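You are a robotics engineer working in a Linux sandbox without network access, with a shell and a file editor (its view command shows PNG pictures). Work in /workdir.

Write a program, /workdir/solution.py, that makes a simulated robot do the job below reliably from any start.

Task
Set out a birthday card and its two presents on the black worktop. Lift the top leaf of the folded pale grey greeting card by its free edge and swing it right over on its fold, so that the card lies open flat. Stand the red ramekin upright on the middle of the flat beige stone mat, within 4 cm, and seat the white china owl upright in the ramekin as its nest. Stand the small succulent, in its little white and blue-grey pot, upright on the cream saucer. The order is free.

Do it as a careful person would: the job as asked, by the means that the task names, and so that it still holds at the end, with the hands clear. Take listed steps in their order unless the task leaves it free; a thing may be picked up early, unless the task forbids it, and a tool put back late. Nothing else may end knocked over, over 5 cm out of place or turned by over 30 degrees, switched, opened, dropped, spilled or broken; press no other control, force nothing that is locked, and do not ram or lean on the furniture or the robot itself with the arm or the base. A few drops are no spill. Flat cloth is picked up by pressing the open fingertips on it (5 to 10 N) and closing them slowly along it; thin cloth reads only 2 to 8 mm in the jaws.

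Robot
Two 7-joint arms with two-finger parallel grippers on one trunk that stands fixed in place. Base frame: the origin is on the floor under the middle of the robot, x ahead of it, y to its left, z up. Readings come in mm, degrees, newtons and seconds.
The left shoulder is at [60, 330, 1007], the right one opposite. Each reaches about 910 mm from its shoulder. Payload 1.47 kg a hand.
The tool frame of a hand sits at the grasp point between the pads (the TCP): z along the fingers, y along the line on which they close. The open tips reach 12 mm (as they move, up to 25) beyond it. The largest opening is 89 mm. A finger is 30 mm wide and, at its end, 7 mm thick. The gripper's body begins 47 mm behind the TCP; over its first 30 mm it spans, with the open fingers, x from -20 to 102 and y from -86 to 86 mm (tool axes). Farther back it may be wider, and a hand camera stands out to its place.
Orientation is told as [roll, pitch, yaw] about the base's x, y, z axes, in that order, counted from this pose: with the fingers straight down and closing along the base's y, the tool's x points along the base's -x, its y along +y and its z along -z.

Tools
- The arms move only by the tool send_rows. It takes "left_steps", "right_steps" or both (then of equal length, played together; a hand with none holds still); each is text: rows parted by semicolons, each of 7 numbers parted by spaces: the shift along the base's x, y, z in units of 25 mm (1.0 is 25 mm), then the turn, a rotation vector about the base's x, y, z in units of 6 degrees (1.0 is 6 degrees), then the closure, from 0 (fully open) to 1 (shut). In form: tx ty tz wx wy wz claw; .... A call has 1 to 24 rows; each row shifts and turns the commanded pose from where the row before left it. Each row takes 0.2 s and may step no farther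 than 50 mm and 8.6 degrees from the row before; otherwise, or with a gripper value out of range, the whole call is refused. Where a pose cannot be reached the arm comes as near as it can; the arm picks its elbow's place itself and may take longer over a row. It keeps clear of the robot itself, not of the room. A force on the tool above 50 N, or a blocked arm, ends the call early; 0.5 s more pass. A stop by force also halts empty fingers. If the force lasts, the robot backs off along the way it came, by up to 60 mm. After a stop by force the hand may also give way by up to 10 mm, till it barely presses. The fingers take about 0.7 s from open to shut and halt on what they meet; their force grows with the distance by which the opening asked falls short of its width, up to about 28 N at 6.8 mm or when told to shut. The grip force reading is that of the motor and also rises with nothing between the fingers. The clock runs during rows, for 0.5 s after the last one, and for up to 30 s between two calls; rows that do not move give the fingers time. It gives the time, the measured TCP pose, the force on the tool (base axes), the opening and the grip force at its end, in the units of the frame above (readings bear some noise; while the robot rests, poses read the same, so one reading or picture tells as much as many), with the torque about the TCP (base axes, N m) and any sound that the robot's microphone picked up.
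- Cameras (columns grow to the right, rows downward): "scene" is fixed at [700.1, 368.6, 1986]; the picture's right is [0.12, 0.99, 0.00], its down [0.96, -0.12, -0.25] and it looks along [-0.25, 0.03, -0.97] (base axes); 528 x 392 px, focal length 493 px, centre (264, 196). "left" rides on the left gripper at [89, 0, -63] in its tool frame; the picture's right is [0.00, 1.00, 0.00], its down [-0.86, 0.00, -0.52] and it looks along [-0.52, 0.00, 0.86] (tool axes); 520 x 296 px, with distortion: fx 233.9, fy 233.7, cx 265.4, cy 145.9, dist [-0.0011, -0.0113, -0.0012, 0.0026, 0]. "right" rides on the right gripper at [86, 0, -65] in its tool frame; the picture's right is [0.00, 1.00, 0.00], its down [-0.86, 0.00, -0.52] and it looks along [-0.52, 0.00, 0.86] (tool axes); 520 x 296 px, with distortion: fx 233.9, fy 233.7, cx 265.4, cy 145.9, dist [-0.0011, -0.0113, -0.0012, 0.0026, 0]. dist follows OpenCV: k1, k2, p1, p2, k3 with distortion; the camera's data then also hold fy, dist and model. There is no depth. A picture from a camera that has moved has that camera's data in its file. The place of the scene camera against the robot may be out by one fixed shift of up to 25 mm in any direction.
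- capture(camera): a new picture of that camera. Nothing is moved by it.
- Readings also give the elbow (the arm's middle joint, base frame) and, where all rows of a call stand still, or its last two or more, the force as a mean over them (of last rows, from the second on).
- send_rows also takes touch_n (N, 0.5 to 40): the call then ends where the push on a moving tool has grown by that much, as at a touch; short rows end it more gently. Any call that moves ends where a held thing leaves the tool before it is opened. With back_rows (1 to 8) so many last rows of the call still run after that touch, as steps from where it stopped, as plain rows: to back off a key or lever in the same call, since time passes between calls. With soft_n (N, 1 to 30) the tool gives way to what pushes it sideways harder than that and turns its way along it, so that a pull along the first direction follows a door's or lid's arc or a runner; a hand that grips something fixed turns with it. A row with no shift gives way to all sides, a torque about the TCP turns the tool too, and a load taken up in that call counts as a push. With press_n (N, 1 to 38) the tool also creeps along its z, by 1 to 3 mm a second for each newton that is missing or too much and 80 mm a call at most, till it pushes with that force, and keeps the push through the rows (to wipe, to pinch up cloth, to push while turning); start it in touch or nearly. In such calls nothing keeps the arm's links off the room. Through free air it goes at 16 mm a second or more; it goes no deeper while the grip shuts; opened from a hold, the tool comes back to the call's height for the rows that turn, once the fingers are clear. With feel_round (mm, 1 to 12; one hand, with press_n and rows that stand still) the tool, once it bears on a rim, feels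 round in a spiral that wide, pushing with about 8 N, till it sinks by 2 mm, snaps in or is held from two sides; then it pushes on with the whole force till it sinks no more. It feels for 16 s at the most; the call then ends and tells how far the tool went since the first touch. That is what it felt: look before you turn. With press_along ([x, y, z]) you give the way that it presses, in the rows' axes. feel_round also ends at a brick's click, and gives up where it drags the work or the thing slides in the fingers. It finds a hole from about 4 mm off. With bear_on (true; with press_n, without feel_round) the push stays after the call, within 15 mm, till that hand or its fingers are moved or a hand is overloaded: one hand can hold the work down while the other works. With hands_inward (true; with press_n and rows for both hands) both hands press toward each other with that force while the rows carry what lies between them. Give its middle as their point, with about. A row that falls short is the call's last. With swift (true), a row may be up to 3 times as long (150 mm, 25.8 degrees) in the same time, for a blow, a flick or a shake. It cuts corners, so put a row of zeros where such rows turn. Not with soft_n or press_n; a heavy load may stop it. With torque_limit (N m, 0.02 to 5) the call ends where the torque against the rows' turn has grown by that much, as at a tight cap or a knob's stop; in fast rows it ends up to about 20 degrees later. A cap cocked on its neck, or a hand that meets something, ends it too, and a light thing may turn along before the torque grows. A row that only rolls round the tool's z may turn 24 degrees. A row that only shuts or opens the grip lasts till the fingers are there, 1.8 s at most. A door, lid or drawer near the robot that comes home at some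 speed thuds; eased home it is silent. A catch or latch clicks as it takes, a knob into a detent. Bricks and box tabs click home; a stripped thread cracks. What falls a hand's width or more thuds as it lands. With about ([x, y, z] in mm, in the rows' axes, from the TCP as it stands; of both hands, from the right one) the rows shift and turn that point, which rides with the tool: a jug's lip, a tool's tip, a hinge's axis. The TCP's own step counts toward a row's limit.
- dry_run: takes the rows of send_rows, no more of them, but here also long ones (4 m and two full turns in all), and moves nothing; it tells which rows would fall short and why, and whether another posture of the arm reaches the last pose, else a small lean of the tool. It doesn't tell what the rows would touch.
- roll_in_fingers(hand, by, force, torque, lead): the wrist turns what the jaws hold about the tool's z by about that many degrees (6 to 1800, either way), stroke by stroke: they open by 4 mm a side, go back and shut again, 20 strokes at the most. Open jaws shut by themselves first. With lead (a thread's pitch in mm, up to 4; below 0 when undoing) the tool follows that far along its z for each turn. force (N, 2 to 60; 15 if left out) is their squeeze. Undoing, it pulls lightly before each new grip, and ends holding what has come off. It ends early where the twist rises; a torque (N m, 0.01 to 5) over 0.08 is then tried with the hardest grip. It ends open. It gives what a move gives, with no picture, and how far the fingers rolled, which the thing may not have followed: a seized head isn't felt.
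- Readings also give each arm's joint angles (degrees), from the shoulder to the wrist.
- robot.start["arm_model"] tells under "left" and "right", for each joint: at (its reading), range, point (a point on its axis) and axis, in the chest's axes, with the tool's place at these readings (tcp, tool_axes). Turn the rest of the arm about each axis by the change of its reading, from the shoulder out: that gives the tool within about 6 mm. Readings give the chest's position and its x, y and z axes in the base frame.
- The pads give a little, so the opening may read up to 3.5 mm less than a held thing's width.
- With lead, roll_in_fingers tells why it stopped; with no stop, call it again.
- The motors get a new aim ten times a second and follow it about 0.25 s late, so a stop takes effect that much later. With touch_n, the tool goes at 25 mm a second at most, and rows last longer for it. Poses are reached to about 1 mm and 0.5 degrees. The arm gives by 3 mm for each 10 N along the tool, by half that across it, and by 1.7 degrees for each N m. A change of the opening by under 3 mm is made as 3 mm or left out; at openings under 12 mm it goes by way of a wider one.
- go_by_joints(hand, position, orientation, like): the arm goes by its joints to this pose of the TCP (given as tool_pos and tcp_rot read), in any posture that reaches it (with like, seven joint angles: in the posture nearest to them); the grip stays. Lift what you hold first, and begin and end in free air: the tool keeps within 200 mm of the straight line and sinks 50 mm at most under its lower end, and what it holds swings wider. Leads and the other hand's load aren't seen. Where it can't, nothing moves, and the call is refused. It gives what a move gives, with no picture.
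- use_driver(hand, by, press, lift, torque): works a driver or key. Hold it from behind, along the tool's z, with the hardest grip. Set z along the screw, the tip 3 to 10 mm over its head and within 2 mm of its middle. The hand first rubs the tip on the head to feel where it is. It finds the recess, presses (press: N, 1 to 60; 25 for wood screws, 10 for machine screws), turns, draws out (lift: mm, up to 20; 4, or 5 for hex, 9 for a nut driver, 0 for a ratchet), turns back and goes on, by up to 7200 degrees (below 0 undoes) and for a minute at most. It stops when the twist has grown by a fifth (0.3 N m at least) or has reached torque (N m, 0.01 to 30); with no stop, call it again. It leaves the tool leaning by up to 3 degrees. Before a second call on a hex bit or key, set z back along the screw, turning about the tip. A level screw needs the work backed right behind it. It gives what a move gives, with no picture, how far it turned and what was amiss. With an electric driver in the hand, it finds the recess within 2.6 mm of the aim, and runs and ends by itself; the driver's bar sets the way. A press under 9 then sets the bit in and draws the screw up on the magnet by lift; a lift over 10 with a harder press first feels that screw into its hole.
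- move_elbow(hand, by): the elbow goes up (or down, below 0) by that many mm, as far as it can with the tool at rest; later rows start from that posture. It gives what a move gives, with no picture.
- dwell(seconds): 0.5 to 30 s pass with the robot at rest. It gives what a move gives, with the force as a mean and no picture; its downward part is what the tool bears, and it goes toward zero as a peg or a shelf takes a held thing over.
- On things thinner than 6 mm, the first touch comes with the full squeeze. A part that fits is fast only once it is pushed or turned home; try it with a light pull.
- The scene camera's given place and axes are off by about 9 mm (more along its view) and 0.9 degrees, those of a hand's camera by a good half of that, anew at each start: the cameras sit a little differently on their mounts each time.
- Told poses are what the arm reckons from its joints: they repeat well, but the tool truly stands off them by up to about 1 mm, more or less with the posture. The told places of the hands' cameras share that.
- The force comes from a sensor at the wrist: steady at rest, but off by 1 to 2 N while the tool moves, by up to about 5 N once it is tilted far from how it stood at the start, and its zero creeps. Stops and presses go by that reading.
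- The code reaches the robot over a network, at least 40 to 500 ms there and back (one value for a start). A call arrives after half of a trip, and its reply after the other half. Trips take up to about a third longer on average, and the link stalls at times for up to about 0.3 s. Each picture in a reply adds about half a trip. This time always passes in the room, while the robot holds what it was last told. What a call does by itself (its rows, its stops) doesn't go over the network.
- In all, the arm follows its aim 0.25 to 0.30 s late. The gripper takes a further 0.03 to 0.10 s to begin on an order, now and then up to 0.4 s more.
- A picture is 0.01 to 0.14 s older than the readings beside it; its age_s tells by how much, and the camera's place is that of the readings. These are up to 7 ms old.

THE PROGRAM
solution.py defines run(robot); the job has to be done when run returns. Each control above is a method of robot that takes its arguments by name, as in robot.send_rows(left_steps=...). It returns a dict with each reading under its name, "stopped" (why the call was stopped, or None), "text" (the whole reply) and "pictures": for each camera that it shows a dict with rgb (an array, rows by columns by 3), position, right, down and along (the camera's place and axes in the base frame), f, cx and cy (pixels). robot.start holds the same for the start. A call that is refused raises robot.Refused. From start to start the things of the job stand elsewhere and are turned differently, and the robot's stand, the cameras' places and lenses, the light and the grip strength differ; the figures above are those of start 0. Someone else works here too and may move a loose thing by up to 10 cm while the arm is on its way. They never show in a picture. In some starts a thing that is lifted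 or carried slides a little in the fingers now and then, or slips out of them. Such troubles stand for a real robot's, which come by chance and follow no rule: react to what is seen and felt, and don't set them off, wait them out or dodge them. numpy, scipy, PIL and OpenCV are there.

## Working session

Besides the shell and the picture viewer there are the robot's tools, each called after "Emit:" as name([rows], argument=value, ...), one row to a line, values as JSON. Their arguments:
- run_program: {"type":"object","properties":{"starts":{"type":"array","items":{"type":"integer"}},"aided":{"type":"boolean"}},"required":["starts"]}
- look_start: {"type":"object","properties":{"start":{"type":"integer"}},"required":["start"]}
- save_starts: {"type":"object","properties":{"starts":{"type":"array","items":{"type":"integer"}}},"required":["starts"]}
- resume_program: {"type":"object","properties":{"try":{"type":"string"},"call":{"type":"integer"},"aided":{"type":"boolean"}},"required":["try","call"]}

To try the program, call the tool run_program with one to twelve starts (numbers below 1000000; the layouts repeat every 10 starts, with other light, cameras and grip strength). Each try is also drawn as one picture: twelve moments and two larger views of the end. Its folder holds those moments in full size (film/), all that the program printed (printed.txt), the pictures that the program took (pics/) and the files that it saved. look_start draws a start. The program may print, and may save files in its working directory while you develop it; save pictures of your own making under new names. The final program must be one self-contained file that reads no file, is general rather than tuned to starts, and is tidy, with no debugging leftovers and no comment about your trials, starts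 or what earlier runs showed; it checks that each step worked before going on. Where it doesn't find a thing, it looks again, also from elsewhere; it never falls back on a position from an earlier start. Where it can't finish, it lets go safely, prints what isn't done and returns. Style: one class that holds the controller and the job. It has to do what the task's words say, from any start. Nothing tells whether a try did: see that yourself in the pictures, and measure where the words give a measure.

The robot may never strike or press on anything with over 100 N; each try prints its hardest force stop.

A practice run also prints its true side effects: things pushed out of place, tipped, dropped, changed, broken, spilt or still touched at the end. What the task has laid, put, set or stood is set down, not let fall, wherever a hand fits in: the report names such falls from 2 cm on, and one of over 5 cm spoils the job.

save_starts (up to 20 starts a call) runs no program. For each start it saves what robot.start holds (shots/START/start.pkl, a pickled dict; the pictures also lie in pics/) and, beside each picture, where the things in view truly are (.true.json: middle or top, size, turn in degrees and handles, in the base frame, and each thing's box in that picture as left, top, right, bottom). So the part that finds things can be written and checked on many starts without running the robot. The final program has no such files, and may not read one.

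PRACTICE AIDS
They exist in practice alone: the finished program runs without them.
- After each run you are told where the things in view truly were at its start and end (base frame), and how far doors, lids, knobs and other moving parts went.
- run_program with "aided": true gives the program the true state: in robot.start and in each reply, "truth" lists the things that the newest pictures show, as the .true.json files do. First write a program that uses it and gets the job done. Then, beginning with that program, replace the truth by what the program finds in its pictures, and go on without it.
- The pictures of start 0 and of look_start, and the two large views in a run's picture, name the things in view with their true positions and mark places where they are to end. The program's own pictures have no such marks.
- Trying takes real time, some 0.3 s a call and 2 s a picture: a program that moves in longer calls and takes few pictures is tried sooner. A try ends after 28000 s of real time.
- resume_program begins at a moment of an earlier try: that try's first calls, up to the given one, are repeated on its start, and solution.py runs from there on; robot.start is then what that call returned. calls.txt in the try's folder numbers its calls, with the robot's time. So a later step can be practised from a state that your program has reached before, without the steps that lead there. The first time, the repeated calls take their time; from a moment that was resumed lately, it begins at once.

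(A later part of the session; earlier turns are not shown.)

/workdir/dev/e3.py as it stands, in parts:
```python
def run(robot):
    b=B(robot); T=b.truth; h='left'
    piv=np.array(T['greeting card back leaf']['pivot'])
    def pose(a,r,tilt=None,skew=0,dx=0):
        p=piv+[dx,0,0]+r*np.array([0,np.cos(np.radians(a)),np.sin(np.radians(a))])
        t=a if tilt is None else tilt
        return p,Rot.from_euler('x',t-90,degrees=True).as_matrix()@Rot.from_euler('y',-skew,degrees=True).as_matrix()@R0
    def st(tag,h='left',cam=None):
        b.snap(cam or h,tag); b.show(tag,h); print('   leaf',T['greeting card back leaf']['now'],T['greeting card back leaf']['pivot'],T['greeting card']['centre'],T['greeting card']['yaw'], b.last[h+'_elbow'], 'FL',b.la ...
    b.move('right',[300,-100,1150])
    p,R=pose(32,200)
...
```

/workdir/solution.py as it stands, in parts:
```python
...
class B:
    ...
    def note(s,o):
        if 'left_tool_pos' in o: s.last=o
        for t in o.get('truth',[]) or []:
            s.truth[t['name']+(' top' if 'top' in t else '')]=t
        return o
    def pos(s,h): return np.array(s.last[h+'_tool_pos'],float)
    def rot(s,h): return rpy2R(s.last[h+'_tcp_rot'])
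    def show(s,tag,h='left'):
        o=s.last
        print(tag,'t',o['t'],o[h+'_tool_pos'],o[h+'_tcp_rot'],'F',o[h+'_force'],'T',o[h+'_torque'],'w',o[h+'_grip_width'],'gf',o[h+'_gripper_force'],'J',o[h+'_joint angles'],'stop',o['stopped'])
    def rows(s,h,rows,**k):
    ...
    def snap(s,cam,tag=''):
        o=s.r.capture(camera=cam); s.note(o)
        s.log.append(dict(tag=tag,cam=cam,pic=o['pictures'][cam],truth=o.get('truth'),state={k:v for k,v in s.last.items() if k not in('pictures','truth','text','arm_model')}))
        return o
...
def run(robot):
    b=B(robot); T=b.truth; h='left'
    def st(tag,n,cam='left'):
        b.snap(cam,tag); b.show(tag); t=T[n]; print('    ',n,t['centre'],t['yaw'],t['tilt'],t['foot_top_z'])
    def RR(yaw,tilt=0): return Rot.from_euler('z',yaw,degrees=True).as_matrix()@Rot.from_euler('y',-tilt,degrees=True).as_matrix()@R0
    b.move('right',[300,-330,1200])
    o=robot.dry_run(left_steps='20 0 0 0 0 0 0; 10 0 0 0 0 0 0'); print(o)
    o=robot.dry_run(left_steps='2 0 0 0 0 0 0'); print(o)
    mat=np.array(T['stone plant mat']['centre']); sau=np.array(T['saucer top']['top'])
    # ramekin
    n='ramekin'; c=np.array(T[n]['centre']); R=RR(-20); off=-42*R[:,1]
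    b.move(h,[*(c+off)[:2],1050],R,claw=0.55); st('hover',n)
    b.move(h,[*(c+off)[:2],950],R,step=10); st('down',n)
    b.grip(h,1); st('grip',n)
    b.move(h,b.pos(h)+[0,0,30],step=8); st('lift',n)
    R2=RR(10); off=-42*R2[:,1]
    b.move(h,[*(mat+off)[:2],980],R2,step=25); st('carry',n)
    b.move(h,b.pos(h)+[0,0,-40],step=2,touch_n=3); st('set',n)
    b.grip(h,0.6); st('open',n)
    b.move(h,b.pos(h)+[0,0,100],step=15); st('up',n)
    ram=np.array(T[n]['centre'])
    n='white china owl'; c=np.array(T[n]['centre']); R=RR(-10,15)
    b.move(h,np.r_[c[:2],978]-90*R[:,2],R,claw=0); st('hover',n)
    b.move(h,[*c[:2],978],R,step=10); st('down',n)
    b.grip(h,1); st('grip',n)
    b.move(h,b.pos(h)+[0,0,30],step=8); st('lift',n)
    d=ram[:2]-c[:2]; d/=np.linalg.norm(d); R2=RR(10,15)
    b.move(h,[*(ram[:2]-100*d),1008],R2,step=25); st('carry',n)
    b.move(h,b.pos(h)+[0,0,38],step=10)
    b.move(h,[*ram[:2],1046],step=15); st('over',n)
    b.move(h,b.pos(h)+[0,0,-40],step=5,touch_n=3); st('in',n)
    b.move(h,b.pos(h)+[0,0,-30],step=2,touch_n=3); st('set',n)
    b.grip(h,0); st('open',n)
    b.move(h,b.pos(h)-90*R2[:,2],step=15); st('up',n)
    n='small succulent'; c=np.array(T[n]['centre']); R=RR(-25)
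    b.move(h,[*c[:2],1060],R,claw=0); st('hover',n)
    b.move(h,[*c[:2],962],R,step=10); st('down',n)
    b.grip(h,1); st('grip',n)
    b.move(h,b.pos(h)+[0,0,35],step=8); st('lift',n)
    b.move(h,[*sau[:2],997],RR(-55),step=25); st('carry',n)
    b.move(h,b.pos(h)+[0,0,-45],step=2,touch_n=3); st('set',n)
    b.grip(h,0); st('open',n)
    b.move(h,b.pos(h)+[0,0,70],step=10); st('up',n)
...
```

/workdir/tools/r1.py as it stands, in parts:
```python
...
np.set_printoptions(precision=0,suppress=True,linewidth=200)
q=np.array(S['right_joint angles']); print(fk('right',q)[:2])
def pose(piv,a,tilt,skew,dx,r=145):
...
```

View /workdir/view/a.png

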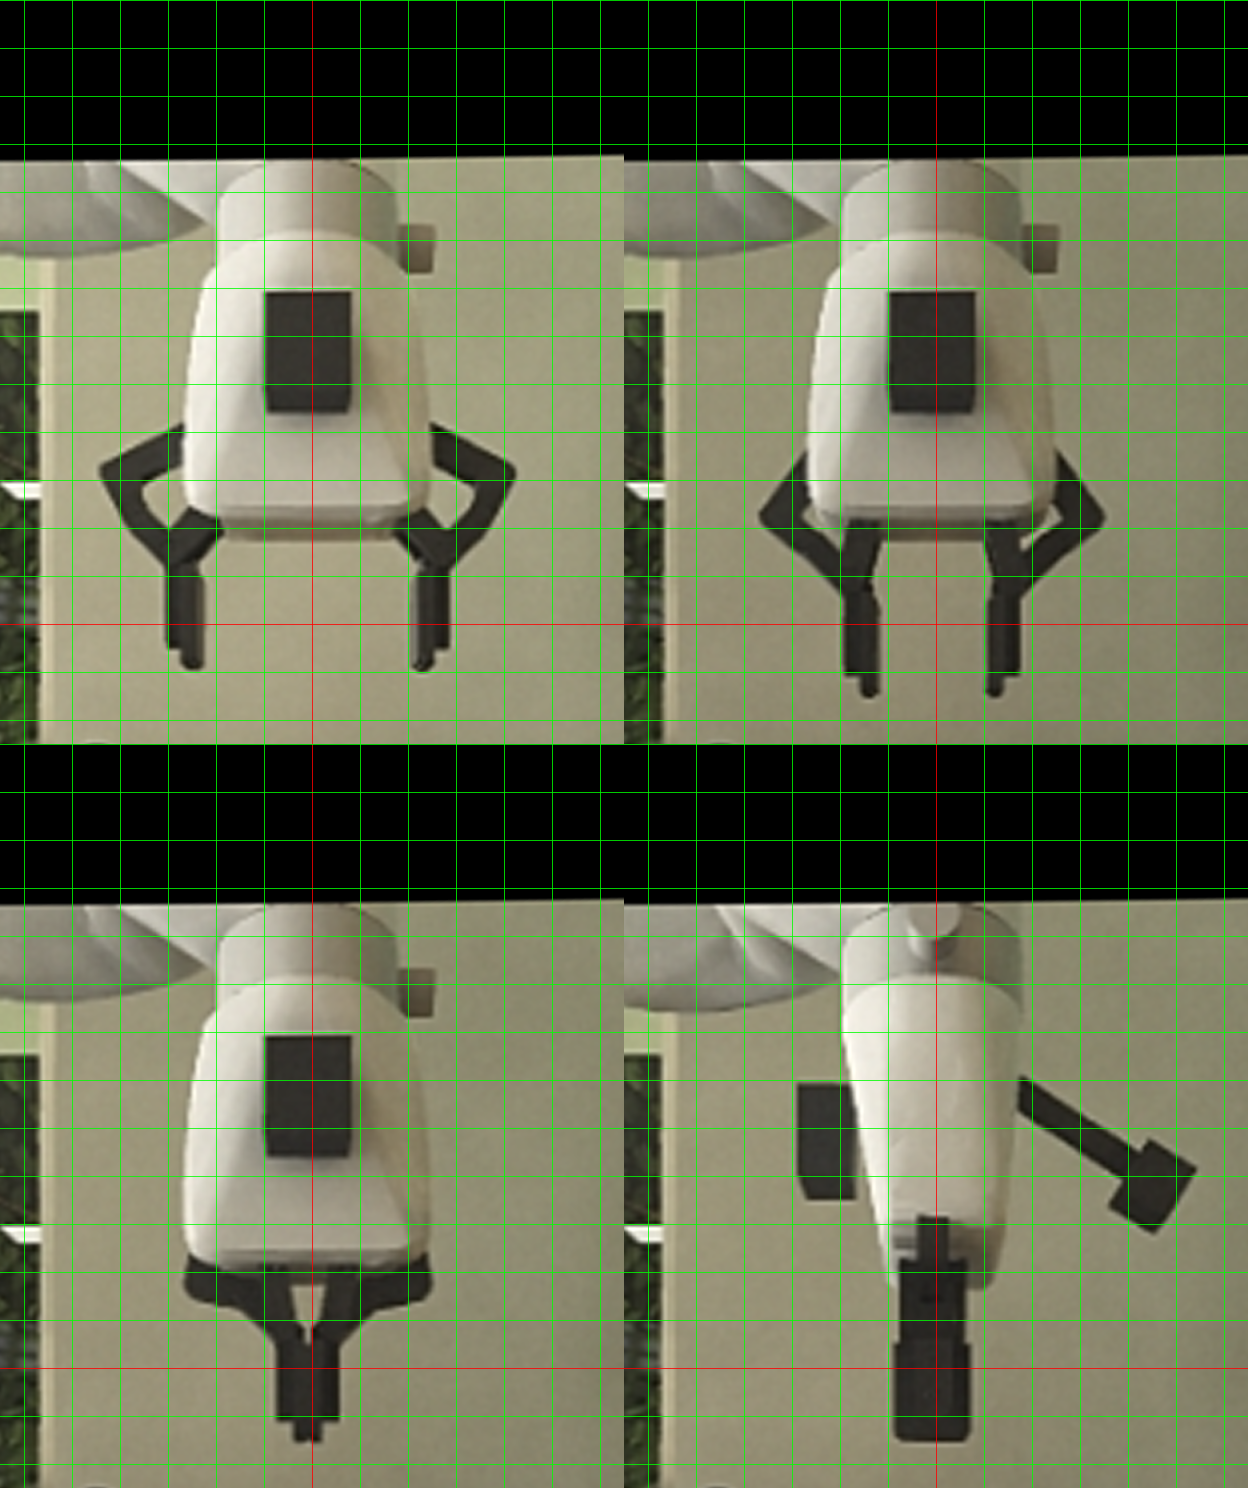

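```bash
cd /workdir; df -h . | tail -1; cat > dev/m1.py <<'E'
import pickle
import cv2
import numpy as np
from types import SimpleNamespace
from scipy.sparse import coo_matrix
from scipy.sparse.csgraph import dijkstra
from scipy.spatial.transform import Rotation

TABLE = 910.0
SHOULDER = {"left": np.array([60.0, 330.0, 1007.0]), "right": np.array([60.0, -330.0, 1007.0])}
DOWN = np.diag([-1.0, 1.0, -1.0])
UP = np.array([0.0, 0.0, 1.0])
FULL = 89.0
LEAF, SPINE = 147.0, 105.0
THINGS = {
    "ramekin": SimpleNamespace(radius=45, top=46, seat=8, grip=40, aside=39.5, opening=42, widths=(3, 16)),
    "owl": SimpleNamespace(radius=31, top=96, grip=67, aside=0, opening=FULL, widths=(44, 68)),
    "succulent": SimpleNamespace(radius=39, top=93, grip=52, aside=0, opening=FULL, widths=(70, 83)),
    "saucer": SimpleNamespace(radius=75, top=20, seat=6),
    "mat": SimpleNamespace(radius=125, top=8, seat=8),
}

def turn(axis, degrees):
    return Rotation.from_euler(axis, degrees, degrees=True).as_matrix()

def attitude(yaw, lean=0.0):
    return turn("z", yaw) @ turn("y", -lean) @ DOWN

def bearing(point, hand="left"):
    d = np.asarray(point)[:2] - SHOULDER[hand][:2]
    return np.degrees(np.arctan2(d[1], d[0]))

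def slack(hand, point, rot):
    d = point - 247 * rot[:, 2] - SHOULDER[hand]
    along = d @ rot[:, 2]
    return 649 - np.hypot(along, np.sqrt(max(d @ d - along ** 2, 0)) - 76)

def hand_balls(opening):
    half = opening / 2
    balls = [(x, s * (half + 7), z, 9) for s in (-1, 1) for x in (-8, 8) for z in (20 - opening ** 2 / 700, -5, -24)]
    balls += [(0, s * (40 + 0.4 * opening), -40 - 0.3 * opening, 12) for s in (-1, 1)]
    balls += [(2, y, -66, 24) for y in (-28, 0, 28)] + [(-42, 0, -90, 20), (89, 0, -78, 22)]
    return np.array(balls, float)

class Trouble(Exception):
    pass

class Job:
    def __init__(self, robot):
        self.robot = robot
        self.now = robot.start
        self.opening = {"left": FULL, "right": FULL}
        self.at = {}
        self.log = []
        self.truth = {}
        self.note(robot.start)
        for c, p in robot.start["pictures"].items():
            self.keep(c, p, "start")

    def note(self, o):
        if "left_tool_pos" in o:
            self.now = o
        names = {"white china owl": "owl", "small succulent": "succulent", "stone plant mat": "mat", "greeting card": "card", "greeting card back leaf": "leaf"}
        for t in o.get("truth") or []:
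            n = names.get(t["name"], t["name"])
            if "top" in t:
                if n != "saucer": continue
                t = dict(centre=t["top"], foot_top_z=[t["top"][2] - 6], yaw=t["yaw"], tilt=0)
            old = self.truth.get(n)
            if old and n in (*THINGS, "card") and n != getattr(self, "busy", None) and np.hypot(*(np.array(old["centre"]) - t["centre"])[:2]) > 6:
                print("!! MOVED", n, old["centre"], old["yaw"], "->", t["centre"], t["yaw"], "t", self.now["t"], "tcp", self.now["left_tool_pos"])
            self.truth[n] = t
        return o

    def keep(self, cam, pic, tag):
        meta = {k: v for k, v in pic.items() if k != "rgb"}
        self.log.append(dict(tag=tag, cam=cam, pic=meta, png=cv2.imencode(".png", pic["rgb"])[1], truth=dict(self.truth),
                             state={k: v for k, v in self.now.items() if k not in ("pictures", "truth", "text", "arm_model")}))

    def look(self, tag, cam="left"):
        o = self.note(self.robot.capture(camera=cam))
        self.keep(cam, o["pictures"][cam], tag)
        for n in THINGS:
            if n in self.truth:
                t = self.truth[n]
                self.at[n] = np.array([*t["centre"][:2], t["foot_top_z"][0]])
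        if "leaf" in self.truth:
            t = self.truth["leaf"]
            self.card = (np.array(t["pivot"]), np.degrees(np.arctan2(t["axis"][1], t["axis"][0])), t["now"])

    def pose(self, hand):
        return np.array(self.now[hand + "_tool_pos"]), turn("xyz", self.now[hand + "_tcp_rot"]) @ DOWN

    def rows(self, hand, poses, step, twist):
        point, rot = self.pose(hand)
        rows = []
        for goal, aim in poses:
            shift, spin = goal - point, Rotation.from_matrix(aim @ rot.T).as_rotvec(degrees=True)
            count = int(np.ceil(max(np.linalg.norm(shift) / step, np.linalg.norm(spin) / twist, 1e-3)))
            rows += [[*shift / count / 25, *spin / count / 6, 1 - self.opening[hand] / FULL]] * count
            point, rot = goal, aim
        return [" ".join(f"{v:.4f}" for v in row) for row in rows]

    def follow(self, hand, poses, step=40, twist=8, **options):
        rows = self.rows(hand, poses, step, twist)
        for i in range(0, len(rows), 24):
            self.note(self.robot.send_rows(**{hand + "_steps": ";".join(rows[i:i + 24])}, **options))
            if self.now["stopped"]:
                if "as much as was asked" not in self.now["stopped"]: print("!! STOP", self.now["stopped"])
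                return self.now["stopped"]
        p, R = self.pose(hand)
        e = np.linalg.norm(p - poses[-1][0]); a = np.degrees(Rotation.from_matrix(R @ poses[-1][1].T).magnitude())
        if e > 4 or a > 2 or self.now[hand + "_elbow"][2] < 1150: print("!! SHORT", hand, e.round(1), a.round(1), p, self.now[hand + "_joint angles"], self.now[hand + "_elbow"])
        return None

    def move(self, hand, point, rot=None, **options):
        return self.follow(hand, [(np.asarray(point, float), self.pose(hand)[1] if rot is None else rot)], **options)

    def grip(self, hand, opening):
        self.opening[hand] = opening
        self.move(hand, *self.pose(hand))
        return self.now[hand + "_grip_width"]

    def travel(self, hand, point, rot):
        here, now = self.pose(hand)
        safe = TABLE + 150
        poses = []
        if here[2] < safe - 3:
            poses.append((here - now[:, 2] * (safe - here[2]) / -now[2, 2], now))
        if point[2] < safe - 3:
            poses.append((point - rot[:, 2] * (safe - point[2]) / -rot[2, 2], rot))
        return self.follow(hand, poses + [(point, rot)])

    def view_pose(self, target, distance, yaw, aside=0.0):
        for lean in range(0, 45, 5):
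            rot = attitude(yaw, lean)
            ray = rot @ np.array([-0.42, aside, 0.91])
            point = target - distance * ray / np.linalg.norm(ray) - rot @ np.array([89, 0, -63.0])
            point[2] = max(point[2], TABLE + 150)
            if slack("left", point, rot) > 25:
                break
        return point, rot

    def obstacles(self, without):
        discs = [(*self.at[n][:2], THINGS[n].radius, self.at[n][2] + THINGS[n].top) for n in THINGS if n not in without and n in self.at]
        if "card" not in without:
            hinge, heading, angle = self.card
            for r in (40, 85, 130):
                for x in (-32, 0, 32):
                    p = hinge + turn("z", heading) @ turn("x", angle) @ np.array([x, r, 0.0])
                    discs.append((*p[:2], 24, p[2] + 17 * np.sin(np.radians(angle))))
        return np.array(discs)

    def clearance(self, point, rot, opening, discs):
        balls = hand_balls(opening)
        at = point + balls[:, :3] @ rot.T
        beside = np.linalg.norm(at[:, None, :2] - discs[:, :2], axis=2) - discs[:, 2]
        above = at[:, None, 2] - discs[:, 3]
        return (np.hypot(beside.clip(0), above.clip(0)) - balls[:, 3:]).min()

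    def plan_grasp(self, name, goal, base):
        thing, start = THINGS[name], self.at[name]
        discs = self.obstacles([name])
        over = self.at[base][2] + THINGS[base].top + 18 - goal[2]
        best = None
        for lean in (0, 10, 20, 30):
            for side in ((-1, 1) if thing.aside else (0,)):
                total, yaws = 0.25 * lean, []
                for foot, rise in ((start, 35), (goal, over)):
                    options = []
                    for yaw in bearing(foot) - np.arange(15, 121, 5):
                        rot = attitude(yaw, lean)
                        point = foot + thing.grip * UP + side * thing.aside * rot[:, 1]
                        room = min(self.clearance(point - back * rot[:, 2], rot, thing.opening, discs) for back in (0, 40))
                        reach = min(slack("left", point + rise * UP, rot), slack("left", point - 95 * rot[:, 2], rot))
                        options.append((3 * max(0, 18 - room) + 3 * max(0, 20 - reach) + 0.1 * abs(yaw) + 0.3 * max(0, yaw - bearing(foot) + 25), yaw))
                    cost, yaw = min(options)
                    total += cost
                    yaws.append(yaw)
                if best is None or total < best[0]:
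                    best = (total, lean, side, *yaws)
        print("grasp", name, np.round(best, 1))
        return best[1:]

    def route(self, name, start, goal, yaws, lean, hold):
        thing = THINGS[name]
        spots = np.array([*self.at.values(), start, goal])[:, :2]
        xs = np.arange(min(start[0], goal[0]) - 30, spots[:, 0].max() + 20, 10.0)
        ys = np.arange(min(start[1], goal[1]) - 100, max(start[1], goal[1]) + 100, 10.0)
        grid = np.stack(np.meshgrid(xs, ys, indexing="ij"), -1)
        span = goal[:2] - start[:2]
        discs = self.obstacles([name])
        balls = hand_balls(self.now["left_grip_width"])
        offsets = np.vstack([(balls[:, :3] - hold) @ attitude(0, lean).T, [0, 0, thing.radius]])
        radii = np.append(balls[:, 3], thing.radius)

        def yaw_at(xy):
            return yaws[0] + (yaws[1] - yaws[0]) * ((xy - start[:2]) @ span / max(span @ span, 1)).clip(0, 1)

        def height_at(xy):
            a = np.radians(yaw_at(xy))[..., None]
            x = xy[..., :1] + np.cos(a) * offsets[:, 0] - np.sin(a) * offsets[:, 1]
            y = xy[..., 1:] + np.sin(a) * offsets[:, 0] + np.cos(a) * offsets[:, 1]
            need = np.full(xy.shape[:-1], TABLE + 30)
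            for cx, cy, radius, top in discs:
                gap = np.hypot(x - cx, y - cy) - radius - radii
                need = np.maximum(need, (top + 18 + radii - offsets[:, 2] - 4 * (gap - 15).clip(0)).max(-1))
            return need

        cost = 1 + (height_at(grid) - TABLE - 30) / 10 + (grid[..., 0] < start[0] - 5) * 0.3
        index = np.arange(cost.size).reshape(cost.shape)
        links = []
        for dx, dy in ((0, 1), (1, 0), (1, 1), (1, -1), (1, 2), (1, -2), (2, 1), (2, -1)):
            a = index[:len(xs) - dx, max(0, -dy):len(ys) - max(0, dy)].ravel()
            b = a + dx * len(ys) + dy
            links.append((np.hypot(dx, dy) * (cost.flat[a] + cost.flat[b]), a, b))
        weight, a, b = map(np.concatenate, zip(*links))
        cells = grid.reshape(-1, 2)
        first, last = (np.linalg.norm(cells - p[:2], axis=1).argmin() for p in (start, goal))
        _, towards = dijkstra(coo_matrix((weight, (a, b)), (cost.size,) * 2), False, last, True)
        path = [first]
        while path[-1] != last:
            path.append(towards[path[-1]])
        xy = np.vstack([start[:2], cells[path[1:-1]], goal[:2]])
        xy[1:-1] = (xy[:-2] + xy[1:-1] + xy[2:]) / 3
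        z = height_at(xy)
        print("route", name, len(xy), "heights", (z - TABLE).round().astype(int).tolist())
        poses = []
        for p, h, yaw in zip(xy, z, yaw_at(xy)):
            rot = attitude(yaw, lean)
            poses.append((np.array([*p, h]) - rot @ hold, rot))
        return poses

    def rel(self, tag, name):
        p, R = self.pose("left"); t = self.truth[name]
        print("  ", tag, name, "in hand", (R.T @ (np.array(t["centre"]) - p)).round(1), "tilt", t["tilt"], "foot", t["foot_top_z"][0], "w", self.now["left_grip_width"], "F", self.now["left_force"], "t", self.now["t"])

    def put(self, name, base):
        thing = THINGS[name]
        for _ in range(3):
            seen = self.at[name]
            lean, side, yaw, yaw2 = self.plan_grasp(name, self.at[base] + THINGS[base].seat * UP, base)
            rot = attitude(yaw, lean)
            hold = rot.T @ -(thing.grip * UP + side * thing.aside * rot[:, 1])
            self.opening["left"] = thing.opening
            self.travel("left", self.at[name] - rot @ hold - 100 * rot[:, 2], rot)
            self.look("hover " + name)
            if np.linalg.norm(self.at[name] - seen) < 12:
                break
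        point = self.at[name] - rot @ hold
        if self.follow("left", [(point - 75 * rot[:, 2], rot), (point, rot)], step=5, touch_n=5):
            raise Trouble("touched on the way down")
        self.look("between " + name)
        if np.linalg.norm(self.at[name] - rot @ hold - self.pose("left")[0]) > 8:
            raise Trouble("moved")
        self.busy = name
        width = self.grip("left", 0)
        self.rel("grip", name)
        if not thing.widths[0] < width < thing.widths[1]:
            raise Trouble(f"width {width}")
        goal = self.at[base] + THINGS[base].seat * UP
        poses = self.route(name, self.at[name], goal, (yaw, yaw2), lean, hold)
        for part in (poses[:1], poses[1:]):
            stop = self.follow("left", part, step=25 if len(part) > 1 else 10)
            self.look("carry " + name); self.rel("carry", name)
            if stop: raise Trouble(stop)
        for _ in range(2):
            p, rot = self.pose("left")
            hold = rot.T @ (self.at[name] - p)
            d = self.at[base][:2] - self.at[name][:2]
            if np.linalg.norm(d) < 2: break
            stop = self.move("left", p + [*d, 0], step=15)
            self.look("carry " + name); self.rel("carry2", name)
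            if stop: raise Trouble(stop)
        p, rot = self.pose("left")
        drop = self.at[name][2] - goal[2]
        stop = self.follow("left", [(p - d * UP, rot) for d in (*np.arange(5, drop - 6, 5), *np.arange(drop - 6, drop + 12, 2))], touch_n=3)
        self.rel("set", name)
        self.grip("left", thing.opening)
        self.move("left", self.pose("left")[0] - 100 * rot[:, 2], step=15)
        self.look("placed " + name); self.rel("placed", name)
        self.busy = None

    def open_card(self):
        self.opening["left"] = 36
        hinge, heading, angle = self.card
        self.travel("left", *self.view_pose(hinge + [0, 70, 20], 260, bearing(hinge) - 20))
        self.look("card a")
        self.travel("left", *self.view_pose(hinge + [0, 70, 20], 260, -75))
        self.look("card b")
        hinge, heading, angle = self.card
        self.busy = "card"
        frame = turn("z", heading)

        def edge(angle, radius, tilt=None, skew=0, along=0):
            point = hinge + frame @ turn("x", angle) @ np.array([along, radius, 0.0])
            return point, frame @ turn("x", (angle if tilt is None else tilt) - 90) @ turn("y", -skew) @ DOWN

        def st(tag):
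            print("  ", tag, "leaf", self.truth["leaf"]["now"], self.truth["leaf"]["pivot"], self.truth["card"]["centre"], self.now["left_force"], self.now["right_force"], self.now["left_joint angles"], self.now["right_joint angles"])
        point, rot = edge(angle, LEAF + 55)
        self.follow("left", [(point + 80 * UP, rot), (point, rot)])
        self.look("card near"); 
        self.follow("left", [edge(angle, LEAF + 2)], step=15)
        print("card width", self.grip("left", 0))
        self.follow("left", [edge(a, LEAF + 3) for a in np.linspace(angle, 57, 6)[1:]])
        self.grip("left", 28)
        self.follow("left", [edge(57, LEAF + 50)], step=15)
        self.opening["left"] = 0
        rot = frame @ turn("x", -40) @ DOWN
        tip = hinge + frame @ np.array([12, 122, 0.0])
        self.follow("left", [(tip + frame @ np.array([0, 60, 100.0]), rot)])
        self.look("card raised"); st("raised")
        self.follow("left", [(tip + 8 * UP - 25 * rot[:, 2], rot)], step=25)
        self.move("left", self.pose("left")[0] - 16 * UP, step=1.5, touch_n=3)
        self.look("card held"); st("held")
        angle = self.card[2]
        skew = next((s for s in (0, 15, 25, 35, 45) if slack("right", *edge(angle, LEAF + 2, 90, s, -15)) > 25 and slack("right", edge(angle, LEAF + 2, 90, s, -15)[0] - 60 * edge(angle, LEAF + 2, 90, s, -15)[1][:, 2], edge(angle, LEAF + 2, 90, s, -15)[1]) > 15), 45)
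        skew2 = next((s for s in (0, 15, 25, 35, 45) if slack("right", *edge(90, LEAF + 2, 90, s, -15)) > 25), 45)
        print("skews", skew, skew2)
        self.opening["right"] = 40
        point, rot = edge(angle, LEAF + 1, 90, skew, -15)
        self.follow("right", [(np.array([hinge[0] - 40, hinge[1] - 150, 1130]), rot), (point - 60 * rot[:, 2], rot)])
        self.look("card right", "right")
        self.follow("right", [(point, rot)], step=15)
        self.follow("right", [edge(a, LEAF + 1, 90, s, -15) for a, s in zip(np.linspace(angle, 90, 7), np.linspace(skew, skew2, 7))][1:])
        print("card width", self.grip("right", 0)); st("pinched")
        self.follow("right", [edge(a, LEAF + 2, None, skew2, -15) for a in np.linspace(90, 160, 15)[1:]])
        st("over")
        self.grip("right", 20)
        point, rot = self.pose("right")
        self.follow("right", [(point - 40 * rot[:, 2], rot)], step=10)
        self.opening["right"] = 0
        self.follow("right", [(point - 40 * rot[:, 2] + 120 * UP, attitude(0, 10))]); st("let go")
        self.look("card over"); st("let go")
        self.move("left", self.pose("left")[0] + [0, 30, 140], step=20)
        self.follow("right", [(np.array([300, -330, 1200.0]), attitude(0))])
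        self.opening["left"] = FULL
        self.travel("left", *self.view_pose(hinge, 300, bearing(hinge) - 20))
        self.look("card open"); st("end")

    def survey(self, tag):
        for b in (-40, 5, 50):
            self.travel("left", SHOULDER["left"] + turn("z", b) @ np.array([300, 0, 215.0]), attitude(b - 15, -10))
            self.look(tag)
        self.look(tag, "scene")

    def run(self):
        self.follow("right", [(np.array([300, -330, 1200.0]), attitude(0))])
        self.survey("survey")
        for off, dist, aside in ((20, 290, 0.45), (80, 190, -0.3), (150, 200, 0.3), (20, 190, 0)):
            c = self.at["ramekin"]
            self.travel("left", *self.view_pose(c + 30 * UP, dist, bearing(c) - off, aside))
            self.look("calib")
        for name, base in (("ramekin", "mat"), ("owl", "ramekin"), ("succulent", "saucer")):
            for _ in range(3):
                try:
                    c = self.at[base]
                    if base != "ramekin":
                        self.travel("left", *self.view_pose(c, 290, bearing(c) - 20)); self.look("target " + base)
                    self.put(name, base)
                    break
                except Trouble as why:
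                    print("!! TROUBLE", name, why)
                    self.grip("left", THINGS[name].opening)
                    p, rot = self.pose("left")
                    self.move("left", p - 100 * rot[:, 2], step=15)
                    self.look("after trouble " + name); self.rel("after", name)
                    self.busy = None
                    if self.truth[name]["tilt"] > 30: break
        self.open_card()
        self.survey("final")

def run(robot):
    job = Job(robot)
    try:
        job.run()
    finally:
        pickle.dump(job.log, open("log.pkl", "wb"))
E
cp dev/m1.py solution.py
```

```text
/dev/vda        252G  1.5G   80G   2% /
```

Emit:
run_program(starts=[20,21,24], aided=true)

```text
start 20: the program ran to its end; ended at 179 s after 113 calls; force stops 0; side effects: owl tipped; owl was dropped, not set down; picture: runs/007_start20/film.png
truly, at the start (base frame, mm): greeting card back leaf middle [400.0, 195.0, 951.0], turned to 31.9 degrees (shut 0.0, open 180.0); ramekin middle [405.0, 435.0, 933.0], turned 44.0 degrees; stone plant mat middle [540.0, 748.0, 914.0], turned 1.0 degrees; white china owl middle [672.0, 416.0, 958.0], turned -82.0 degrees; ramekin top [405.0, 435.0, 918.0], turned 44.0 degrees; small succulent middle [560.0, 390.0, 956.0], turned -124.0 degrees; saucer top [682.0, 184.0, 916.0], turned 166.0 degrees; greeting card middle [400.0, 207.0, 910.0], turned 0.0 degrees; front left hob knob middle [360.0, -205.0, 862.0], turned to 0.0 degrees (shut 0.0, open -270.0); rear left hob knob middle [360.0, -275.0, 862.0], turned to 0.0 degrees (shut 0.0, open -270.0); saucer middle [682.0, 184.0, 920.0], turned 166.0 degrees
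truly, at the end (base frame, mm): greeting card back leaf middle [402.0, 170.0, 963.0], turned to 44.4 degrees (shut 0.0, open 180.0); ramekin middle [540.0, 747.0, 941.0], turned 87.0 degrees; stone plant mat middle [540.0, 748.0, 914.0], turned 1.0 degrees; white china owl middle [582.0, 600.0, 940.0], turned 4.0 degrees; ramekin top [540.0, 747.0, 926.0], turned 87.0 degrees; small succulent middle [682.0, 183.0, 963.0], turned -144.0 degrees; saucer top [682.0, 184.0, 916.0], turned 166.0 degrees; rear right hob knob middle [360.0, -345.0, 862.0], turned to 0.0 degrees (shut 0.0, open -270.0); rear left hob knob middle [360.0, -275.0, 862.0], turned to 0.0 degrees (shut 0.0, open -270.0); front right hob knob middle [360.0, -415.0, 862.0], turned to 0.0 degrees (shut 0.0, open -270.0); front left hob knob middle [360.0, -205.0, 862.0], turned to 0.0 degrees (shut 0.0, open -270.0); top left oven knob middle [360.0, -505.0, 862.0], turned to 0.0 degrees (shut 0.0, open 270.0); bottom left oven knob middle [360.0, -575.0, 862.0], turned to 0.0 degrees (shut 0.0, open 270.0); scone middle [688.0, -318.0, 985.0]
truly, parts that move: greeting card back leaf turns from 0 (shut) to 180 (open) degrees: 31.9 at the start, 31.8 to 46.4 on the way, 44.4 at the end; front left hob knob turns from 0 (shut) to -270 (open) degrees: 0 at the start, 0 to 0 on the way, 0 at the end; rear left hob knob turns from 0 (shut) to -270 (open) degrees: 0 at the start, 0 to 0 on the way, 0 at the end; rear right hob knob turns from 0 (shut) to -270 (open) degrees: 0 at the start, 0 to 0 on the way, 0 at the end; front right hob knob turns from 0 (shut) to -270 (open) degrees: 0 at the start, 0 to 0 on the way, 0 at the end; top left oven knob turns from 0 (shut) to 270 (open) degrees: 0 at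 the start, 0 to 0 on the way, 0 at the end; left unit top drawer slides from 0 (shut) to 420 (open) mm: 0 at the start, 0 to 0 on the way, 0 at the end; star lamp button slides from 0 (shut) to 4 (open) mm: -0 at the start, -0 to -0 on the way, -0 at the end
8  5.7] tilt 0 foot 910.0 w 78.1 F [-0.1, 0.0, 0.1] t 114.3
route succulent 13 heights [30, 30, 30, 30, 30, 30, 38, 38, 38, 38, 38, 38, 38]
   carry succulent in hand [ 1.1 -0.3  5.9] tilt 0 foot 939.0 w 78.1 F [-0.1, 0.0, -2.9] t 115.6
   carry succulent in hand [ 0.9 -0.9  6.7] tilt 1 foot 946.0 w 78.1 F [0.1, -0.1, -2.4] t 119.0
   set succulent in hand [ 1.  -0.4  6. ] tilt 0 foot 916.0 w 78.1 F [-0.1, 0.1, -2.3] t 122.1
   placed succulent in hand [  0.5  -0.9 106.6] tilt 0 foot 916.0 w 88.8 F [-0.1, -0.2, 0.0] t 125.3
card width 0.4
   raised leaf 46.4 [400.0, 117.0, 911.0] [400.0, 191.0, 910.0] [0.2, -0.5, 0.3] [0.4, 0.1, -0.2] [-93.0, -35.2, 57.2, 128.4, 55.2, 106.2, 130.0] [31.1, -40.6, -15.1, 110.1, -10.3, 109.3, -163.8]
   held leaf 46.4 [400.0, 117.0, 911.0] [400.0, 191.0, 910.0] [-0.2, -0.2, 1.2] [0.4, 0.3, 0.0] [-89.4, -38.2, 65.4, 139.2, 64.1, 96.1, 127.4] [31.1, -40.6, -15.1, 110.1, -10.3, 109.3, -163.8]
skews 15 0
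!! SHORT right 47.7 0.3 [ 368.3  188.5 1086.6] [48.0, 21.6, 22.3, 73.2, -22.3, 81.7, -109.0] [148.1, -203.0, 1261.0]
!! SHORT right 55.8 0.1 [ 373.6  203.9 1063. ] [29.4, 32.8, 54.1, 70.9, -40.9, 86.0, -99.8] [200.0, -202.0, 1236.9]
card width 0.0
   pinched leaf 44.8 [401.0, 117.0, 911.0] [401.0, 191.0, 910.0] [-0.1, -0.3, 1.4] [0.3, 0.3, 0.0] [-89.4, -38.2, 65.4, 139.2, 64.1, 96.0, 127.4] [11.6, 28.6, 60.4, 77.9, -24.4, 87.1, -110.4]
!! SHORT right 0.6 0.3 [384.6  -6.6 961.8] [-69.7, 70.0, 91.5, 154.9, -14.6, 6.6, -157.2] [205.2, -570.0, 1108.0]
   over leaf 44.7 [401.0, 117.0, 911.0] [402.0, 191.0, 910.0] [-0.2, 0.1, 1.5] [0.9, 0.7, -0.2] [-89.4, -38.2, 65.4, 139.2, 64.1, 96.0, 127.4] [-69.7, 70.0, 91.5, 154.9, -14.6, 6.6, -157.2]
!! SHORT right 1.7 0.2 [385.6  -7.9 961.5] [-69.9, 70.1, 91.5, 154.8, -14.6, 6.9, -157.1] [203.9, -570.1, 1108.0]
!! SHORT right 1.0 0.1 [384.8 -45.2 975.6] [-80.0, 72.8, 95.2, 156.5, -15.4, 15.1, -156.8] [159.9, -595.1, 1098.1]
   let go leaf 44.4 [401.0, 117.0, 911.0] [402.0, 191.0, 910.0] [0.1, -0.7, 1.2] [0.0, 0.6, -0.2] [-89.3, -38.2, 65.3, 139.2, 64.1, 96.0, 127.4] [-87.0, 20.4, 140.6, 112.9, -21.8, 77.7, -121.5]
   let go leaf 44.4 [401.0, 117.0, 911.0] [402.0, 191.0, 910.0] [0.1, -0.7, 1.2] [0.0, 0.6, -0.2] [-89.3, -38.2, 65.3, 139.2, 64.1, 96.0, 127.4] [-87.0, 20.4, 140.6, 112.9, -21.8, 77.7, -121.5]
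   end leaf 44.4 [401.0, 117.0, 911.0] [402.0, 191.0, 910.0] [0.1, 0.4, -0.1] [0.4, 0.3, -0.1] [-65.7, -58.6, 48.1, 109.5, 43.1, 111.0, 113.2] [-103.7, 54.2, 151.3, 107.6, -26.7, 120.1, -135.8]

start 21: the program ran to its end; ended at 200 s after 104 calls; force stops 0; side effects: none; picture: runs/007_start21/film.png
truly, at the start (base frame, mm): greeting card back leaf middle [400.0, 145.0, 951.0], turned to 31.9 degrees (shut 0.0, open 180.0); ramekin middle [398.0, 358.0, 933.0], turned 103.0 degrees; stone plant mat middle [532.0, 660.0, 914.0], turned -159.0 degrees; white china owl middle [533.0, 457.0, 958.0], turned -88.0 degrees; ramekin top [398.0, 358.0, 918.0], turned 103.0 degrees; small succulent middle [544.0, 308.0, 956.0], turned -143.0 degrees; saucer top [617.0, -29.0, 916.0], turned 58.0 degrees; greeting card middle [400.0, 157.0, 910.0], turned 0.0 degrees; saucer middle [617.0, -29.0, 920.0], turned 58.0 degrees; front left hob knob middle [360.0, -255.0, 862.0], turned to 0.0 degrees (shut 0.0, open -270.0)
truly, at the end (base frame, mm): greeting card back leaf middle [400.0, 6.0, 910.0], turned to 180.0 degrees (shut 0.0, open 180.0); ramekin middle [533.0, 658.0, 941.0], turned 122.0 degrees; stone plant mat middle [532.0, 660.0, 914.0], turned -159.0 degrees; white china owl middle [533.0, 657.0, 974.0], turned -79.0 degrees; ramekin top [533.0, 658.0, 926.0], turned 122.0 degrees; small succulent middle [617.0, -29.0, 963.0], turned -173.0 degrees; saucer top [617.0, -29.0, 916.0], turned 58.0 degrees; rear left hob knob middle [360.0, -325.0, 862.0], turned to 0.0 degrees (shut 0.0, open -270.0); rear right hob knob middle [360.0, -395.0, 862.0], turned to 0.0 degrees (shut 0.0, open -270.0); front left hob knob middle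 [360.0, -255.0, 862.0], turned to 0.0 degrees (shut 0.0, open -270.0); front right hob knob middle [360.0, -465.0, 862.0], turned to 0.0 degrees (shut 0.0, open -270.0); top left oven knob middle [360.0, -555.0, 862.0], turned to 0.0 degrees (shut 0.0, open 270.0); scone middle [688.0, -368.0, 985.0]; trivet middle [160.0, 880.0, 919.0], turned -90.0 degrees
truly, parts that move: greeting card back leaf turns from 0 (shut) to 180 (open) degrees: 31.9 at the start, 31.4 to 180 on the way, 180 at the end; front left hob knob turns from 0 (shut) to -270 (open) degrees: 0 at the start, 0 to 0 on the way, 0 at the end; rear left hob knob turns from 0 (shut) to -270 (open) degrees: 0 at the start, 0 to 0 on the way, 0 at the end; rear right hob knob turns from 0 (shut) to -270 (open) degrees: 0 at the start, 0 to 0 on the way, 0 at the end; front right hob knob turns from 0 (shut) to -270 (open) degrees: 0 at the start, 0 to 0 on the way, 0 at the end; top left oven knob turns from 0 (shut) to 270 (open) degrees: 0 at the start, 0 to 0 on the way, 0 at the end; left unit top drawer slides from 0 (shut) to 420 (open) mm: 0 at the start, 0 to 0 on the way, 0 at the end; star lamp button slides from 0 (shut) to 4 (open) mm: -0 at the start, -0 to -0 on the way, -0 at the end
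0.4] t 93.4
   placed owl in hand [  0.6  -1.1 118.9] tilt 0 foot 926.0 w 88.9 F [0.3, 0.2, -0.1] t 97.3
grasp succulent [ 11.   10.    0.  -27.6 -57.8]
   grip succulent in hand [ 0.3 -0.3  5.7] tilt 0 foot 910.0 w 77.0 F [0.2, 0.1, -0.1] t 116.2
route succulent 28 heights [30, 30, 30, 30, 30, 30, 30, 30, 30, 30, 30, 30, 30, 30, 30, 30, 30, 30, 30, 30, 38, 38, 38, 38, 38, 38, 38, 38]
   carry succulent in hand [0.8 0.1 6.1] tilt 1 foot 939.0 w 77.0 F [0.0, 0.1, -3.3] t 117.8
   carry succulent in hand [ 0.7 -0.3  6.2] tilt 0 foot 946.0 w 77.0 F [0.5, -0.5, -3.0] t 125.9
   set succulent in hand [ 0.5 -1.3  6.2] tilt 0 foot 916.0 w 77.0 F [0.3, -0.1, -2.3] t 129.6
   placed succulent in hand [  0.7  -0.9 106.3] tilt 0 foot 916.0 w 88.9 F [0.7, 0.2, -0.3] t 133.3
card width 0.4
   raised leaf 56.9 [400.0, 84.0, 911.0] [400.0, 158.0, 910.0] [1.5, 0.1, 0.2] [0.0, -0.4, 0.0] [-41.5, -21.5, 24.2, 134.3, 46.1, 85.2, 147.3] [41.4, -42.8, -19.3, 110.1, -14.0, 110.5, -158.0]
   held leaf 56.9 [400.0, 84.0, 911.0] [400.0, 158.0, 910.0] [1.2, -0.1, 0.6] [0.0, -0.1, 0.1] [-39.5, -18.0, 33.0, 143.6, 53.3, 70.6, 144.1] [41.4, -42.8, -19.3, 110.1, -14.0, 110.5, -158.0]
skews 0 0
card width 0.4
   pinched leaf 90.2 [400.0, 84.0, 911.0] [400.0, 158.0, 910.0] [0.8, -0.2, 0.3] [0.1, 0.3, 0.0] [-39.5, -18.0, 32.9, 143.6, 53.3, 70.6, 144.1] [49.6, 9.3, 2.4, 90.7, -0.4, 80.0, -127.9]
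!! SHORT right 0.3 0.3 [385.  -57.1 962.2] [97.0, -67.4, -82.3, 157.8, 5.5, 15.1, -175.1] [144.9, -588.9, 1126.0]
   over leaf 160.1 [400.0, 81.0, 912.0] [400.0, 155.0, 911.0] [-0.6, 0.4, 2.2] [1.8, 0.3, 0.3] [-39.5, -18.0, 32.9, 143.6, 53.3, 70.7, 144.2] [97.0, -67.4, -82.3, 157.8, 5.5, 15.1, -175.1]
!! SHORT right 0.1 0.5 [384.9 -57.  962.2] [97.2, -67.5, -82.5, 157.5, 5.5, 15.8, -175.4] [145.0, -589.0, 1125.0]
!! SHORT right 1.1 0.2 [384.3 -94.7 975.1] [87.8, -71.8, -81.1, 158.0, -3.7, 24.4, -168.7] [101.1, -607.9, 1105.8]
   let go leaf 180.0 [400.0, 81.0, 911.0] [400.0, 155.0, 910.0] [0.9, -0.6, 0.6] [-0.1, -0.2, 0.0] [-39.5, -18.1, 32.9, 143.6, 53.3, 70.6, 144.2] [77.0, -25.4, -29.5, 118.5, -20.0, 77.7, -127.5]
   let go leaf 180.0 [400.0, 81.0, 911.0] [400.0, 155.0, 910.0] [0.9, -0.6, 0.6] [-0.1, -0.2, 0.0] [-39.5, -18.1, 32.9, 143.6, 53.3, 70.6, 144.2] [77.0, -25.4, -29.5, 118.5, -20.0, 77.7, -127.5]
   end leaf 180.0 [400.0, 80.0, 911.0] [400.0, 155.0, 910.0] [0.5, 0.6, -0.2] [-0.2, -0.1, 0.2] [-29.2, -28.7, 46.7, 108.2, 20.2, 92.0, 138.6] [66.3, -50.6, -26.8, 108.9, -23.4, 116.4, -142.5]

start 24: the program ran to its end; ended at 179 s after 99 calls; force stops 0; side effects: none; picture: runs/007_start24/film.png
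truly, at the start (base frame, mm): greeting card back leaf middle [400.0, 195.0, 951.0], turned to 31.9 degrees (shut 0.0, open 180.0); ramekin middle [454.0, 468.0, 933.0], turned 129.0 degrees; stone plant mat middle [570.0, 798.0, 914.0], turned 15.0 degrees; white china owl middle [644.0, 514.0, 958.0], turned 93.0 degrees; ramekin top [454.0, 468.0, 918.0], turned 129.0 degrees; small succulent middle [537.0, 212.0, 956.0], turned -53.0 degrees; saucer top [525.0, 13.0, 916.0], turned -11.0 degrees; saucer middle [525.0, 13.0, 920.0], turned -11.0 degrees; greeting card middle [400.0, 207.0, 910.0], turned 0.0 degrees; front left hob knob middle [360.0, -205.0, 862.0], turned to 0.0 degrees (shut 0.0, open -270.0); rear left hob knob middle [360.0, -275.0, 862.0], turned to 0.0 degrees (shut 0.0, open -270.0); left unit top drawer middle [555.0, 242.0, 764.0], slid to 0.0 (shut 0.0, open 420.0)
truly, at the end (base frame, mm): greeting card back leaf middle [401.0, 59.0, 925.0], turned to 168.6 degrees (shut 0.0, open 180.0); ramekin middle [570.0, 799.0, 941.0], turned 128.0 degrees; stone plant mat middle [570.0, 798.0, 914.0], turned 15.0 degrees; white china owl middle [570.0, 798.0, 974.0], turned 99.0 degrees; small succulent middle [527.0, 13.0, 963.0], turned -74.0 degrees; saucer top [525.0, 13.0, 916.0], turned -11.0 degrees; rear right hob knob middle [360.0, -345.0, 862.0], turned to 0.0 degrees (shut 0.0, open -270.0); rear left hob knob middle [360.0, -275.0, 862.0], turned to 0.0 degrees (shut 0.0, open -270.0); front right hob knob middle [360.0, -415.0, 862.0], turned to 0.0 degrees (shut 0.0, open -270.0); front left hob knob middle [360.0, -205.0, 862.0], turned to 0.0 degrees (shut 0.0, open -270.0); top left oven knob middle [360.0, -505.0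, 862.0], turned to 0.0 degrees (shut 0.0, open 270.0); bottom left oven knob middle [360.0, -575.0, 862.0], turned to 0.0 degrees (shut 0.0, open 270.0); scone middle [688.0, -318.0, 985.0]
truly, parts that move: greeting card back leaf turns from 0 (shut) to 180 (open) degrees: 31.9 at the start, 31.8 to 168.6 on the way, 168.6 at the end; front left hob knob turns from 0 (shut) to -270 (open) degrees: 0 at the start, 0 to 0 on the way, 0 at the end; rear left hob knob turns from 0 (shut) to -270 (open) degrees: 0 at the start, 0 to 0 on the way, 0 at the end; left unit top drawer slides from 0 (shut) to 420 (open) mm: 0 at the start, 0 to 0 on the way, 0 at the end; rear right hob knob turns from 0 (shut) to -270 (open) degrees: 0 at the start, 0 to 0 on the way, 0 at the end; front right hob knob turns from 0 (shut) to -270 (open) degrees: 0 at the start, 0 to 0 on the way, 0 at the end; top left oven knob turns from 0 (shut) to 270 (open) degrees: 0 at the start, 0 to 0 on the way, 0 at the end; star lamp button slides from 0 (shut) to 4 (open) mm: -0 at the start, -0 to -0 on the way, -0 at the end
 0.2 18. ] tilt 1 foot 926.0 w 55.9 F [0.3, 0.6, 0.6] t 84.7
   placed owl in hand [  7.   -0.9 118.3] tilt 0 foot 926.0 w 88.9 F [0.2, 0.6, 0.3] t 88.5
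grasp succulent [  9.8   0.    0.  -38.9 -59.3]
   grip succulent in hand [0.2 0.6 5.8] tilt 0 foot 910.0 w 77.5 F [0.0, -0.1, 0.1] t 104.6
route succulent 18 heights [30, 30, 30, 30, 30, 30, 38, 38, 38, 38, 38, 38, 38, 38, 38, 38, 38, 38]
   carry succulent in hand [0.3 0.8 6.1] tilt 0 foot 940.0 w 77.5 F [0.1, 0.1, -3.0] t 106.3
   carry succulent in hand [0.4 0.2 6.2] tilt 0 foot 947.0 w 77.5 F [0.3, 0.3, -3.0] t 111.0
   set succulent in hand [0.5 0.4 5.4] tilt 0 foot 916.0 w 77.5 F [0.2, 0.4, -2.5] t 114.3
   placed succulent in hand [ -0.5   1.1 105.5] tilt 0 foot 916.0 w 88.9 F [0.1, -0.1, 0.1] t 117.8
card width 0.5
   raised leaf 57.0 [400.0, 133.0, 911.0] [400.0, 207.0, 910.0] [0.1, 0.2, 1.0] [-0.2, -0.3, 0.2] [-48.6, -17.7, 23.9, 131.1, 42.3, 88.2, 142.6] [34.0, -41.3, -16.3, 110.2, -11.4, 109.5, -162.4]
   held leaf 57.0 [401.0, 133.0, 911.0] [400.0, 207.0, 910.0] [0.9, 0.1, 1.8] [0.0, -0.1, 0.2] [-46.5, -16.0, 31.6, 141.8, 48.7, 73.8, 139.7] [34.0, -41.3, -16.3, 110.1, -11.4, 109.5, -162.4]
skews 15 0
card width 0.5
   pinched leaf 89.9 [401.0, 134.0, 911.0] [401.0, 208.0, 910.0] [0.3, 0.3, 1.1] [-0.1, -0.2, 0.1] [-46.4, -16.1, 31.6, 141.9, 48.7, 73.8, 139.7] [37.7, 19.5, 22.0, 78.1, -6.8, 84.0, -120.8]
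!! SHORT right 0.8 0.7 [384.3  -6.6 962.2] [109.7, -65.4, -83.4, 155.8, 7.6, 5.1, -173.3] [197.9, -561.0, 1134.0]
   over leaf 159.6 [401.0, 131.0, 911.0] [401.0, 205.0, 910.0] [0.0, 0.7, 2.0] [2.1, 1.2, -1.0] [-46.4, -16.0, 31.6, 141.8, 48.7, 73.9, 139.8] [109.7, -65.4, -83.4, 155.8, 7.6, 5.1, -173.3]
!! SHORT right 0.5 0.9 [384.6  -6.9 962. ] [109.8, -66.3, -84.0, 155.3, 7.6, 6.1, -173.9] [199.0, -563.0, 1130.1]
!! SHORT right 1.0 0.1 [384.9 -45.5 975.8] [99.2, -68.3, -81.3, 157.0, 1.5, 14.3, -169.3] [154.0, -588.0, 1123.0]
   let go leaf 168.6 [401.0, 131.0, 911.0] [402.0, 205.0, 910.0] [0.5, 0.1, 1.6] [0.4, 0.2, 0.3] [-46.4, -16.0, 31.6, 141.9, 48.7, 73.8, 139.8] [82.0, -17.7, -30.9, 112.8, -17.4, 76.9, -124.8]
   let go leaf 168.6 [401.0, 131.0, 911.0] [402.0, 205.0, 910.0] [0.5, 0.1, 1.6] [0.4, 0.2, 0.3] [-46.4, -16.0, 31.6, 141.9, 48.7, 73.8, 139.8] [82.0, -17.7, -30.9, 112.8, -17.4, 76.9, -124.8]
   end leaf 168.6 [401.0, 131.0, 911.0] [402.0, 205.0, 910.0] [-0.4, 0.3, -0.2] [0.0, 0.1, 0.3] [-34.2, -34.7, 42.7, 112.2, 22.7, 94.4, 134.7] [70.0, -51.9, -27.8, 108.4, -24.6, 117.6, -140.3]
```

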